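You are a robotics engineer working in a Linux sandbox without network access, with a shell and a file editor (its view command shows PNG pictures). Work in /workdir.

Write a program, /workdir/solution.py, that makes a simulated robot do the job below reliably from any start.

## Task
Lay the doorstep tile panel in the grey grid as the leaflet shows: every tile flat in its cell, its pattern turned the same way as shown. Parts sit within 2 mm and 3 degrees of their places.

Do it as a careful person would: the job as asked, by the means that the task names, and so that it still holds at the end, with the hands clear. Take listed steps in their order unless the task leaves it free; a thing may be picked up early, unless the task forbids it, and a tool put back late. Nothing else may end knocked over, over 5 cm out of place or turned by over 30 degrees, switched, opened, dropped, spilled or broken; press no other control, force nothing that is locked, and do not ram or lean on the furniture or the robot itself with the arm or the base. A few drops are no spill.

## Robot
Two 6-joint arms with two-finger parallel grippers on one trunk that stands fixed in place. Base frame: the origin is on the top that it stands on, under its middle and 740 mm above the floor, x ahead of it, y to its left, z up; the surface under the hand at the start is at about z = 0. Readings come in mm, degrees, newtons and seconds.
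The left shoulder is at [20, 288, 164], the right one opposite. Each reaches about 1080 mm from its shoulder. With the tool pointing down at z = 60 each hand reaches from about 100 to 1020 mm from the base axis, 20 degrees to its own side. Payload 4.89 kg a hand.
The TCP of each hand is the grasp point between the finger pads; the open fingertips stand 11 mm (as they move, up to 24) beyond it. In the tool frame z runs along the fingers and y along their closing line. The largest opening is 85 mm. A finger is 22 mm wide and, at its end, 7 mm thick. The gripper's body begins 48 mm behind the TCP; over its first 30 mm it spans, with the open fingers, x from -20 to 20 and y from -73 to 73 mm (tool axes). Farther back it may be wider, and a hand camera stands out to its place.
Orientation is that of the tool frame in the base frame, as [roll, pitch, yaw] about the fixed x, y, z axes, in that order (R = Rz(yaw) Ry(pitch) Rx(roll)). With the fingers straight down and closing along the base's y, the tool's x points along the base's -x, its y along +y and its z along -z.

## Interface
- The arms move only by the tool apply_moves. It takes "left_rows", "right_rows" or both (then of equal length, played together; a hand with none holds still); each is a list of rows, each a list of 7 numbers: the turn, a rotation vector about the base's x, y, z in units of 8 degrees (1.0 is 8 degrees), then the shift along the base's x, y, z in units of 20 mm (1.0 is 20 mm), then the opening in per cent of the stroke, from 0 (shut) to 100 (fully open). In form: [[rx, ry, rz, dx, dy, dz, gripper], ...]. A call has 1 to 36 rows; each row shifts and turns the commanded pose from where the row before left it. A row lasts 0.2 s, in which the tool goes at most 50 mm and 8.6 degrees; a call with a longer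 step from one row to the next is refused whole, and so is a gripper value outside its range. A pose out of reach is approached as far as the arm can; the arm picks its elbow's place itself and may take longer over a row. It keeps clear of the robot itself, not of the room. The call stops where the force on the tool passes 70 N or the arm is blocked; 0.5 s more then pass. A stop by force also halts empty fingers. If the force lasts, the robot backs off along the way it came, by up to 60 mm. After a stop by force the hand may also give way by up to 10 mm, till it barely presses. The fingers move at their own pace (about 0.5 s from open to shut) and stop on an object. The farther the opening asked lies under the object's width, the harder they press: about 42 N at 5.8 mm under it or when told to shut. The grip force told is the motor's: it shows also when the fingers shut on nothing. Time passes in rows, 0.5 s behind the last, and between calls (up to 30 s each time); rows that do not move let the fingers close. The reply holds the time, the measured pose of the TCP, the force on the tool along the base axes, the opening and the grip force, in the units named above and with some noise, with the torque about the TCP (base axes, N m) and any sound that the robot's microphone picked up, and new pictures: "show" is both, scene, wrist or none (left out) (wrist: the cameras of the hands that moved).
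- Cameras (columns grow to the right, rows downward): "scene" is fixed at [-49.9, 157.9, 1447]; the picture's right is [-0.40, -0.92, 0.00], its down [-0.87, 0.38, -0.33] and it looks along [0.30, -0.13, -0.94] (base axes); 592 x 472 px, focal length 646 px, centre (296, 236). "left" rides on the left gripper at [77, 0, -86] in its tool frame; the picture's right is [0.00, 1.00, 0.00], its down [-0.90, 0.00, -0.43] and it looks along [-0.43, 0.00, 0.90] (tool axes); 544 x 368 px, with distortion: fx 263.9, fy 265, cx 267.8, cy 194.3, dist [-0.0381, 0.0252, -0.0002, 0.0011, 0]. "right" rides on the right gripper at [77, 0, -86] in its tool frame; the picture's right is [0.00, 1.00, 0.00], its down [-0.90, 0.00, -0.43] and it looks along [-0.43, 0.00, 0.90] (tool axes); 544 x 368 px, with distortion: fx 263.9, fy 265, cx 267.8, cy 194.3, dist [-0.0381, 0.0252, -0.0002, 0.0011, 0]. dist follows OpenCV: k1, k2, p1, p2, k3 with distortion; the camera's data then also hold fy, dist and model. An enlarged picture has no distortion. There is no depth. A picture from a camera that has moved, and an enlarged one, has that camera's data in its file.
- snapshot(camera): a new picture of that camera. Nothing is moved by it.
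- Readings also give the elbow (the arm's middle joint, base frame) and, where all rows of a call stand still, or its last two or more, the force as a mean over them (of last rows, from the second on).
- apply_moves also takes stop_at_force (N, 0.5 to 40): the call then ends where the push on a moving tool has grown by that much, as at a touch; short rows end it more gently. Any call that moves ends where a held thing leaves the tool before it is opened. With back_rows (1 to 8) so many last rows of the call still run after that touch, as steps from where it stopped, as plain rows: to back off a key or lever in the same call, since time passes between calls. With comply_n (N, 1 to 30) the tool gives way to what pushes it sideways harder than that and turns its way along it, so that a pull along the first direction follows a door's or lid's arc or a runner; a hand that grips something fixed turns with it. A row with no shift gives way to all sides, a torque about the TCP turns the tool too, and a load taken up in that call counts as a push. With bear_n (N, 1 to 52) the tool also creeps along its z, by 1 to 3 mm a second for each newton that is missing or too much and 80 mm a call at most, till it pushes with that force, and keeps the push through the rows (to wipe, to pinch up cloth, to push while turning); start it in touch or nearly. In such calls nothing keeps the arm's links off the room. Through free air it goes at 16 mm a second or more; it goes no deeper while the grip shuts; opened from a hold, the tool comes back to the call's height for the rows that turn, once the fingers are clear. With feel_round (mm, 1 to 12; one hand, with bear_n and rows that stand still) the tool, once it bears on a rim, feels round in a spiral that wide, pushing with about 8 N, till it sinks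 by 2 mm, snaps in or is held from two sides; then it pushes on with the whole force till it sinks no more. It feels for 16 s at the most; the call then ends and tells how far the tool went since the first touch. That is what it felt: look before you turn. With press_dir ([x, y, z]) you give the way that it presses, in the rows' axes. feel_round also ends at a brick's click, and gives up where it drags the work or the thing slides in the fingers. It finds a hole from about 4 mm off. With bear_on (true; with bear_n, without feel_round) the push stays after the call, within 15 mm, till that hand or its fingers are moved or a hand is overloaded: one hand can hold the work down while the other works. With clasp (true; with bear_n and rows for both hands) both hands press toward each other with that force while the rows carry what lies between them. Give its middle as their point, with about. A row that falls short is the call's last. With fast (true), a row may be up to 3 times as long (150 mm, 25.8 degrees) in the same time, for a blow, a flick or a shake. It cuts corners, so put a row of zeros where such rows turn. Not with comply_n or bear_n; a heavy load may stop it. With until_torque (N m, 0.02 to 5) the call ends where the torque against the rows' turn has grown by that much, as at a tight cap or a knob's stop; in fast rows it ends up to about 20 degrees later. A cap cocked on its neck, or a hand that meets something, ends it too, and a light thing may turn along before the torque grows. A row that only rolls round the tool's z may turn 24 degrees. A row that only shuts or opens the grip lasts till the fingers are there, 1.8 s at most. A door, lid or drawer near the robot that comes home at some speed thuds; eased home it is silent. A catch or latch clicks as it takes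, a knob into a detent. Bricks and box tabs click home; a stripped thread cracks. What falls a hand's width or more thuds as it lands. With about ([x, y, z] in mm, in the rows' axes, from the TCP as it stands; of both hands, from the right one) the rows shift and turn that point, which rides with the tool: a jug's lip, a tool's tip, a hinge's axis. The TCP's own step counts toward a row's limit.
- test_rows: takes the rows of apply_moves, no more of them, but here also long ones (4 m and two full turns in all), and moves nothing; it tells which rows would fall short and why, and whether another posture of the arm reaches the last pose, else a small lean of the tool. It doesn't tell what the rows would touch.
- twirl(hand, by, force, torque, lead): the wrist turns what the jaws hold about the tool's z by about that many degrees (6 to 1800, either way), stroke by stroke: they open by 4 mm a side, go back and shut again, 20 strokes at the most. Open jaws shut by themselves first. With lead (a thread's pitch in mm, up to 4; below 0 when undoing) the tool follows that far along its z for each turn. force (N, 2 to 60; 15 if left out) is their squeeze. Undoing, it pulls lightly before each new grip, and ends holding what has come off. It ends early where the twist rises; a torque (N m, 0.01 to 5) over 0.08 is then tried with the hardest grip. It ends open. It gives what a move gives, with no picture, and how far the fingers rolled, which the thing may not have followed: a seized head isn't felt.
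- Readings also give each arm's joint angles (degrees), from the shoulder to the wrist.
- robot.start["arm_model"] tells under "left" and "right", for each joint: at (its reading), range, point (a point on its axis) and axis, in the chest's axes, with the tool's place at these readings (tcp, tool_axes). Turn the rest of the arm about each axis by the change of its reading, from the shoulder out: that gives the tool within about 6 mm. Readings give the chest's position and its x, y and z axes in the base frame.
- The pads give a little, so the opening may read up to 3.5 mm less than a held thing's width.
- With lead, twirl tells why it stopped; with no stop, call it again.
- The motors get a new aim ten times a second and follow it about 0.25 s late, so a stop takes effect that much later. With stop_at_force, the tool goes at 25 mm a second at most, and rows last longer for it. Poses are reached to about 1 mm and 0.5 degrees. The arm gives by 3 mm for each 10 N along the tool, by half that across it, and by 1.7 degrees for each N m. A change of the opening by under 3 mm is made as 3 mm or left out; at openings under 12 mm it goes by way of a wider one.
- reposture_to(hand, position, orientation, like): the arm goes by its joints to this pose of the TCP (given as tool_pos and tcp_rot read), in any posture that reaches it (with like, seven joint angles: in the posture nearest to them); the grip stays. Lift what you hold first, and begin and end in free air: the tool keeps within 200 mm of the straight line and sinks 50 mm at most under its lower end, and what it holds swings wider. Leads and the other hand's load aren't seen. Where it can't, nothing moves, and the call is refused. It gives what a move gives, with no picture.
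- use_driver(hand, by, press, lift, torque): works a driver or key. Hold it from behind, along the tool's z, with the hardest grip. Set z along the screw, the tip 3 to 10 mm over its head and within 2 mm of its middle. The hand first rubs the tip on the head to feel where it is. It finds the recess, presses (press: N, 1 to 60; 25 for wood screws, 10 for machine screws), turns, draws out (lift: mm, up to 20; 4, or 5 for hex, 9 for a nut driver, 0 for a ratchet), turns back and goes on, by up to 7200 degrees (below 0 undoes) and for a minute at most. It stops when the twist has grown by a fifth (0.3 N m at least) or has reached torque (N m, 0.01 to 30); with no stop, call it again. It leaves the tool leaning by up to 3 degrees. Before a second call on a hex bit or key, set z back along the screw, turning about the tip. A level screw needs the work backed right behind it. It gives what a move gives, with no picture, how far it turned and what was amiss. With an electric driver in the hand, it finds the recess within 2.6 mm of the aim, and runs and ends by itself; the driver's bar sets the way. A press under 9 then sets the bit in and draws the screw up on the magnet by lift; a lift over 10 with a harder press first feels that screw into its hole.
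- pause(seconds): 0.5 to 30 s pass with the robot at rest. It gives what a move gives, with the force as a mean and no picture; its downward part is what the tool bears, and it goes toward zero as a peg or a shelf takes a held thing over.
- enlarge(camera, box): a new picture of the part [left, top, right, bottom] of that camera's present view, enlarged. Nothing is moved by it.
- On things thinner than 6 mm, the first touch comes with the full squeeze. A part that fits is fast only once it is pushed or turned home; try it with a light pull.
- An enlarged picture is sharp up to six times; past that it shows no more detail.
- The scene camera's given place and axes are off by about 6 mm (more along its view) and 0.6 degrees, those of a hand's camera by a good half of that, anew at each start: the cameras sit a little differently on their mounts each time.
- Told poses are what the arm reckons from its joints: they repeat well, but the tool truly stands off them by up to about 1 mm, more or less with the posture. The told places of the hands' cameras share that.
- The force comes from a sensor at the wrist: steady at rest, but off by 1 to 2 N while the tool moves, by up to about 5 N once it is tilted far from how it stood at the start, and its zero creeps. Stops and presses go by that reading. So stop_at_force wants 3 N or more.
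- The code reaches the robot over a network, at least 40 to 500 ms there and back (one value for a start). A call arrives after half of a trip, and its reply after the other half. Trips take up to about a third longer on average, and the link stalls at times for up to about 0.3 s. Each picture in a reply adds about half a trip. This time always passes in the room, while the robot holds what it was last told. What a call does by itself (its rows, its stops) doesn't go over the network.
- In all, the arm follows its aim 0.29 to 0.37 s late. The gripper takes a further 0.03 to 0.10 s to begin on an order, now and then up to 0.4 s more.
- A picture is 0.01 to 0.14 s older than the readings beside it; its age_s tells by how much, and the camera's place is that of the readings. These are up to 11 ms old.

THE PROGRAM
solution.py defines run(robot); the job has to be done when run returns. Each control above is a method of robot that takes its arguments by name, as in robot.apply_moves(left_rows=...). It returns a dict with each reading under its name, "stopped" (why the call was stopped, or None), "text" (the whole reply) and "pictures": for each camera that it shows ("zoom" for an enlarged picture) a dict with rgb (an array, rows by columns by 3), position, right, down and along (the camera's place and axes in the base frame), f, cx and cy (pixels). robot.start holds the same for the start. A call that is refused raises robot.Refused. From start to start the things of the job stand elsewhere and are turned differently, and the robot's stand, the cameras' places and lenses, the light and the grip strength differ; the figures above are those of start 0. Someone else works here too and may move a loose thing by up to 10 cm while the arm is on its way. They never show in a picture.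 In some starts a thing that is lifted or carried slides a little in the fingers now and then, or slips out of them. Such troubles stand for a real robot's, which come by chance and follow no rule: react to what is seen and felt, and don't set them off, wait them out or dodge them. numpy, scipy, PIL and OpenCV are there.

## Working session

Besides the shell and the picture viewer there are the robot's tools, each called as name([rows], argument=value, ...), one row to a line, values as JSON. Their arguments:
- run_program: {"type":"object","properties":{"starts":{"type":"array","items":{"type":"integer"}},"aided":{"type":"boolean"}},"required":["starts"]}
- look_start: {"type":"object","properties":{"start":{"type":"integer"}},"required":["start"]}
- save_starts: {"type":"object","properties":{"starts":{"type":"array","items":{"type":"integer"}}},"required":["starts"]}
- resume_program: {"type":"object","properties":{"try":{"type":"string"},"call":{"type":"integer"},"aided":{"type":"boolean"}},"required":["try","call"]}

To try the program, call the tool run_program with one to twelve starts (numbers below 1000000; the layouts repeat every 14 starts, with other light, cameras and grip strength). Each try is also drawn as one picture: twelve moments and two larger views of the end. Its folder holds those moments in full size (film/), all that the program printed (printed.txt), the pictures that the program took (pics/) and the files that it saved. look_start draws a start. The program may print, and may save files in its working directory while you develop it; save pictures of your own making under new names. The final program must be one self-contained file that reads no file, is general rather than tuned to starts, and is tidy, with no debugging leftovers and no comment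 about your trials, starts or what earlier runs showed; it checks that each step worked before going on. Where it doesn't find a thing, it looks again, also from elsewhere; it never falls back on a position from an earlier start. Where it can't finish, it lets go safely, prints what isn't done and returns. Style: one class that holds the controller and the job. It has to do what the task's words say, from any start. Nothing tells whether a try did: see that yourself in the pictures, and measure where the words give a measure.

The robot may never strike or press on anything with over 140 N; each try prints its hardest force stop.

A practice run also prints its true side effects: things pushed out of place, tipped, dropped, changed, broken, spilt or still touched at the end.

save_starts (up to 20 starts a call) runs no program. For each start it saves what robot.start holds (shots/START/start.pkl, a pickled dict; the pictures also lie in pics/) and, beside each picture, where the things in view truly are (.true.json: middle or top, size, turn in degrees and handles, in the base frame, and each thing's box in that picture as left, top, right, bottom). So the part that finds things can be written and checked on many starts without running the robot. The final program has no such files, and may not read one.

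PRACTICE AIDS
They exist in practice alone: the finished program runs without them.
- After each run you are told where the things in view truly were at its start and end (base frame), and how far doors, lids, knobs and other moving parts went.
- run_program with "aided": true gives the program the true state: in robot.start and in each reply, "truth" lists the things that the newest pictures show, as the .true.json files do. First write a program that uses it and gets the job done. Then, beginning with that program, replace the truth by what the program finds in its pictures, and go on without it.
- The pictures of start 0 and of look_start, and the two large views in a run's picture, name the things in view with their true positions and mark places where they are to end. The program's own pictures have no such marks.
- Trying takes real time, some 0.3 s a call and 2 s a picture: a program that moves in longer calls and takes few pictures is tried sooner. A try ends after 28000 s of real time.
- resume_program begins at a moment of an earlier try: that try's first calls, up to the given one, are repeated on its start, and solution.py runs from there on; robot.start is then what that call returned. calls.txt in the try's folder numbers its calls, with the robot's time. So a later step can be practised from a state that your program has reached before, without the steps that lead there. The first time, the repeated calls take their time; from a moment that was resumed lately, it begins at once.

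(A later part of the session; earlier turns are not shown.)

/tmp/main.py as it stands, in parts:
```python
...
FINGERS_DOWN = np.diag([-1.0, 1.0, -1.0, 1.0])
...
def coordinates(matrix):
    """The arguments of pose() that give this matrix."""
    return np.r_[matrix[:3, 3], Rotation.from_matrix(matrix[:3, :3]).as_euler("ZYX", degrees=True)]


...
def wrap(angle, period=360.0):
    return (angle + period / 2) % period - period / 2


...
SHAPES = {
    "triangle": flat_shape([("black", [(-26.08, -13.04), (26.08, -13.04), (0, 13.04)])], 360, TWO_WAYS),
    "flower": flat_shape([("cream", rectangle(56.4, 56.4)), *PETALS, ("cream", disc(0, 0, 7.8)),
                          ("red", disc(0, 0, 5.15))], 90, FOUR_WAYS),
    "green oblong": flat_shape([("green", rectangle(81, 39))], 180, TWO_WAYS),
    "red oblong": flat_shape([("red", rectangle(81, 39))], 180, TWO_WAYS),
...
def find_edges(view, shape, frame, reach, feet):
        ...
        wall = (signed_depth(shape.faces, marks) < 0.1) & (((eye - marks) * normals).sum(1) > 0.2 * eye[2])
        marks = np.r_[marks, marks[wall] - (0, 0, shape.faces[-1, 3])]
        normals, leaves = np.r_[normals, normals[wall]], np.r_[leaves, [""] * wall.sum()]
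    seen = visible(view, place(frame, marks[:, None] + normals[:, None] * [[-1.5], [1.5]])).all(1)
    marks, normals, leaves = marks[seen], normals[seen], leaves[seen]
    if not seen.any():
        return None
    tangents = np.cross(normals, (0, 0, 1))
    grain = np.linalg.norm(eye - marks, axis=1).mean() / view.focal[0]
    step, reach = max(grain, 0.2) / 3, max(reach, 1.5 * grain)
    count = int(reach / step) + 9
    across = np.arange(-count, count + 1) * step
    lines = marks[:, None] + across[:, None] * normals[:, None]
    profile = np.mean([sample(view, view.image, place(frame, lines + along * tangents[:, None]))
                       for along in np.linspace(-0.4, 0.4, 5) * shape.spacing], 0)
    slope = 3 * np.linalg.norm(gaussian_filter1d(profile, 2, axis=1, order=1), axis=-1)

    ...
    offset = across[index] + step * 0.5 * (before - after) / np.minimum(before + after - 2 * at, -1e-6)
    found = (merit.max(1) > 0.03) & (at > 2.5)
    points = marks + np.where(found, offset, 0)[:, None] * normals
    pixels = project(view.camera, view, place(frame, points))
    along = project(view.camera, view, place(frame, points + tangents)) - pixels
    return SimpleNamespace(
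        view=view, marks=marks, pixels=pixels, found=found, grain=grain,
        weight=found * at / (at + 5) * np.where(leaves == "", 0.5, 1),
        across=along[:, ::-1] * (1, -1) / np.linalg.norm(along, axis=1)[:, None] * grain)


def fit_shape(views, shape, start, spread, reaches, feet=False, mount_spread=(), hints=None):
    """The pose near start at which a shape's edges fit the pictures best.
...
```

View /tmp/a.png

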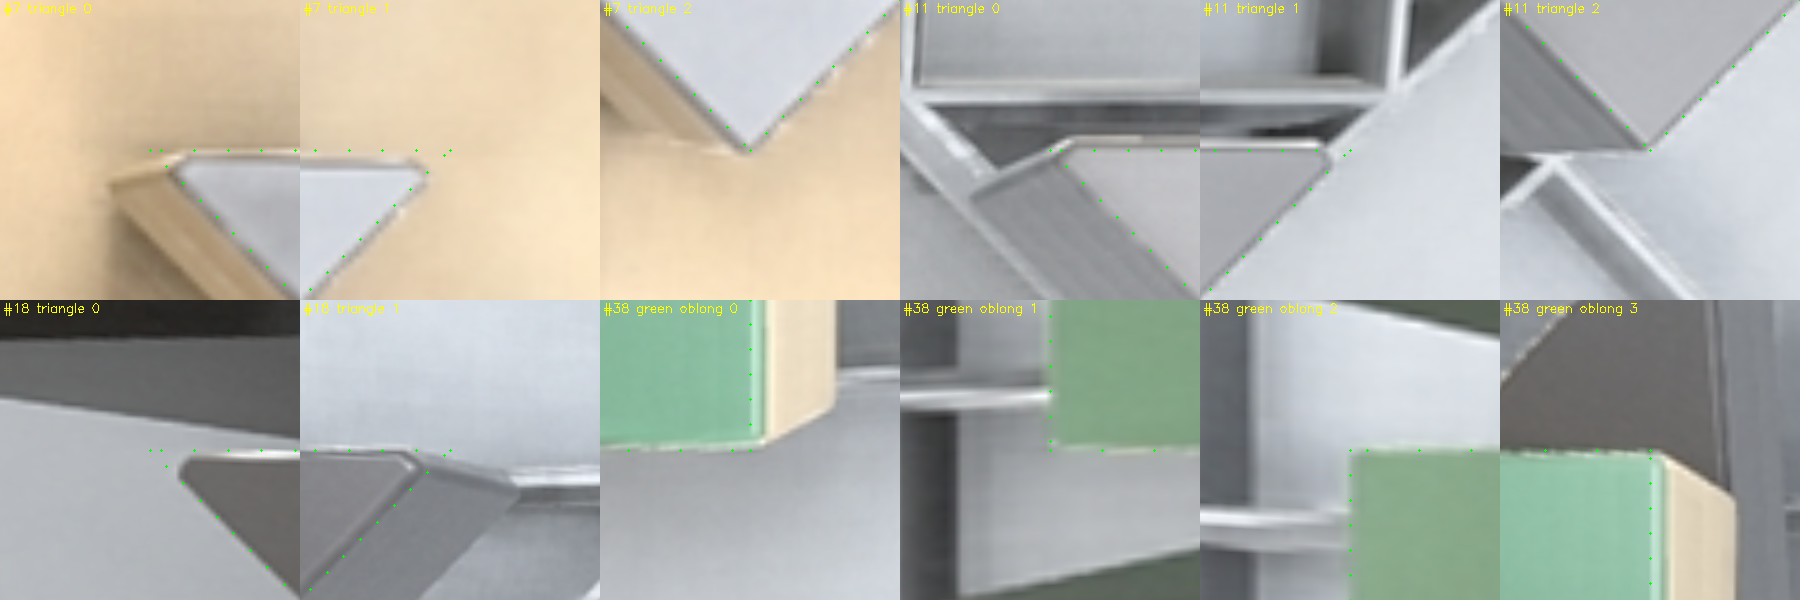

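```bash
cd /workdir/dev; cat > /tmp/x.py <<'E'
exec(open('/workdir/dev/lib.py').read())
V,F,S=pickle.load(open('/workdir/runs/009_start19/out.pkl','rb'))
for v in V: v.image=v.image.astype(np.float32)
base=src
for g in (0.2,0.4,0.6):
    exec(compile(base.replace('grain = np.linalg.norm(eye - marks, axis=1).mean() / view.focal[0]','grain = max(np.linalg.norm(eye - marks, axis=1).mean() / view.focal[0], %g); g0=np.linalg.norm(eye - marks, axis=1).mean() / view.focal[0]'%g).replace('[:, None] * grain)','[:, None] * g0)'),'m','exec'))
    print('grain',g)
    for i,(vs,kind,st,P,sup,cams) in enumerate(F):
        v=V[vs[0]]
        if st[2,3]>35 and i!=61:
            a=fit_shape([v],SHAPES[kind],st,(3,3,1,3,2,.5),(3,2,1.2,.7),feet=True)
            b=fit_shape([v],SHAPES[kind],st,(3,3,.1,3,.1,.1),(3,2,1.2,.7),feet=True)
            ih=coordinates(FINGERS_DOWN@np.linalg.inv(v.tool)@b.pose)
            print('%2d %-12s %-5s'%(i,kind,v.hand),'free %.2f'%a.support,coordinates(np.linalg.inv(st)@a.pose)[[0,2,4,5]],' tight %.2f'%b.support,coordinates(np.linalg.inv(st)@b.pose)[[0,2]],'y,yaw %.2f %.2f'%(ih[1],wrap(ih[3],90)))
E
python3 /tmp/x.py
```

```text
grain 0.2
10 triangle     right free 0.93 [-1.59  0.78 -1.33  0.12]  tight 0.79 [-0.88  0.01] y,yaw -0.17 0.24
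18 triangle     right free 0.93 [ 1.61 -0.4   0.71 -0.14]  tight 0.90 [ 1.9  -0.01] y,yaw -0.32 1.26
32 triangle     right free 0.93 [ 1.12 -0.56 -1.19 -0.08]  tight 0.93 [ 0.65 -0.02] y,yaw -0.86 -0.64
35 flower       right free 0.99 [ 0.4  -0.04 -0.25 -0.15]  tight 1.00 [0.34 0.01] y,yaw -1.31 0.15
38 green oblong right free 0.97 [ 0.44  0.06 -0.86 -0.12]  tight 0.79 [ 0.24 -0.08] y,yaw -1.15 0.42
41 green oblong right free 0.83 [ 1.29 -0.66  0.63  0.08]  tight 0.60 [ 1.23 -0.07] y,yaw -1.12 0.37
44 red oblong   left  free 1.00 [-0.51 -0.33 -0.08 -0.01]  tight 1.00 [-0.62 -0.11] y,yaw 0.35 -0.10
48 red oblong   left  free 1.00 [-0.18  0.5  -0.1   0.14]  tight 1.00 [-0.36  0.14] y,yaw -0.96 -0.37
52 sawtooth     right free 0.91 [ 0.72  0.75 -0.29 -0.42]  tight 0.90 [0.96 0.38] y,yaw 0.51 0.57
56 sawtooth     left  free 0.97 [ 0.02  0.33 -0.12 -0.45]  tight 0.97 [0.05 0.24] y,yaw -0.17 -0.17
65 fan          left  free 0.98 [-0.93  0.7  -2.   -0.14]  tight 0.89 [-1.  0.] y,yaw 0.67 -0.15
69 fan          left  free 0.99 [-0.45  0.    0.7   0.07]  tight 1.00 [-0.39  0.  ] y,yaw -1.05 -0.73
grain 0.4
10 triangle     right free 0.90 [-0.97 -0.37 -0.51 -0.17]  tight 0.93 [-1.22 -0.01] y,yaw 0.23 0.19
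18 triangle     right free 0.90 [ 1.69 -0.35  0.44 -0.1 ]  tight 0.93 [ 1.91 -0.01] y,yaw -0.33 1.23
32 triangle     right free 0.98 [ 1.01 -0.71 -0.09 -0.16]  tight 0.91 [ 0.55 -0.02] y,yaw -0.75 -0.61
35 flower       right free 1.00 [ 0.38 -0.03 -0.21 -0.15]  tight 1.00 [0.34 0.01] y,yaw -1.31 0.17
38 green oblong right free 1.00 [ 0.41  0.08 -0.97 -0.16]  tight 0.99 [ 1.   -0.02] y,yaw -1.18 0.40
41 green oblong right free 0.86 [ 1.33 -0.64  0.69  0.13]  tight 1.00 [ 0.46 -0.14] y,yaw -1.13 0.43
44 red oblong   left  free 0.96 [-0.18 -0.35  0.32  0.14]  tight 0.93 [-0.58 -0.12] y,yaw 0.37 -0.12
48 red oblong   left  free 1.00 [-0.24  0.4  -0.05  0.07]  tight 1.00 [-0.38  0.13] y,yaw -0.95 -0.37
52 sawtooth     right free 0.91 [ 0.72  0.75 -0.29 -0.42]  tight 0.90 [0.96 0.38] y,yaw 0.51 0.57
56 sawtooth     left  free 0.97 [ 0.02  0.33 -0.12 -0.45]  tight 0.97 [0.05 0.24] y,yaw -0.17 -0.17
65 fan          left  free 0.98 [-0.88  0.84 -2.21 -0.09]  tight 0.95 [-0.96  0.03] y,yaw 0.68 -0.13
69 fan          left  free 0.99 [-0.45  0.03  0.69  0.07]  tight 1.00 [-0.39  0.01] y,yaw -1.05 -0.74
grain 0.6
10 triangle     right free 0.98 [-0.93 -0.53  0.91 -0.14]  tight 0.90 [-1.3  -0.01] y,yaw 0.31 0.21
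18 triangle     right free 0.95 [ 1.78 -0.26  0.77 -0.08]  tight 1.00 [ 1.94 -0.01] y,yaw -0.36 1.24
32 triangle     right free 0.98 [ 0.97 -0.72 -0.39 -0.15]  tight 0.98 [ 0.49 -0.02] y,yaw -0.71 -0.60
35 flower       right free 1.00 [ 0.37 -0.02 -0.21 -0.15]  tight 1.00 [0.33 0.01] y,yaw -1.31 0.17
38 green oblong right free 1.00 [ 0.8  -0.31  0.08  0.04]  tight 1.00 [ 0.92 -0.08] y,yaw -1.16 0.42
41 green oblong right free 1.00 [ 0.69 -0.47  0.06  0.02]  tight 1.00 [ 0.55 -0.15] y,yaw -1.12 0.43
44 red oblong   left  free 0.97 [-0.48 -0.34 -0.07  0.1 ]  tight 0.97 [-0.61 -0.12] y,yaw 0.40 -0.13
48 red oblong   left  free 1.00 [-0.33  0.31 -0.07  0.02]  tight 1.00 [-0.44  0.1 ] y,yaw -0.95 -0.36
52 sawtooth     right free 0.93 [ 0.74  0.73 -0.29 -0.41]  tight 0.92 [0.94 0.4 ] y,yaw 0.50 0.56
56 sawtooth     left  free 0.98 [ 0.03  0.3  -0.15 -0.48]  tight 0.98 [0.06 0.23] y,yaw -0.17 -0.17
65 fan          left  free 1.00 [-0.83  0.18  0.11 -0.33]  tight 1.00 [-0.95  0.04] y,yaw 0.67 -0.16
69 fan          left  free 1.00 [-0.45 -0.    0.68  0.06]  tight 1.00 [-0.39  0.  ] y,yaw -1.05 -0.74
```

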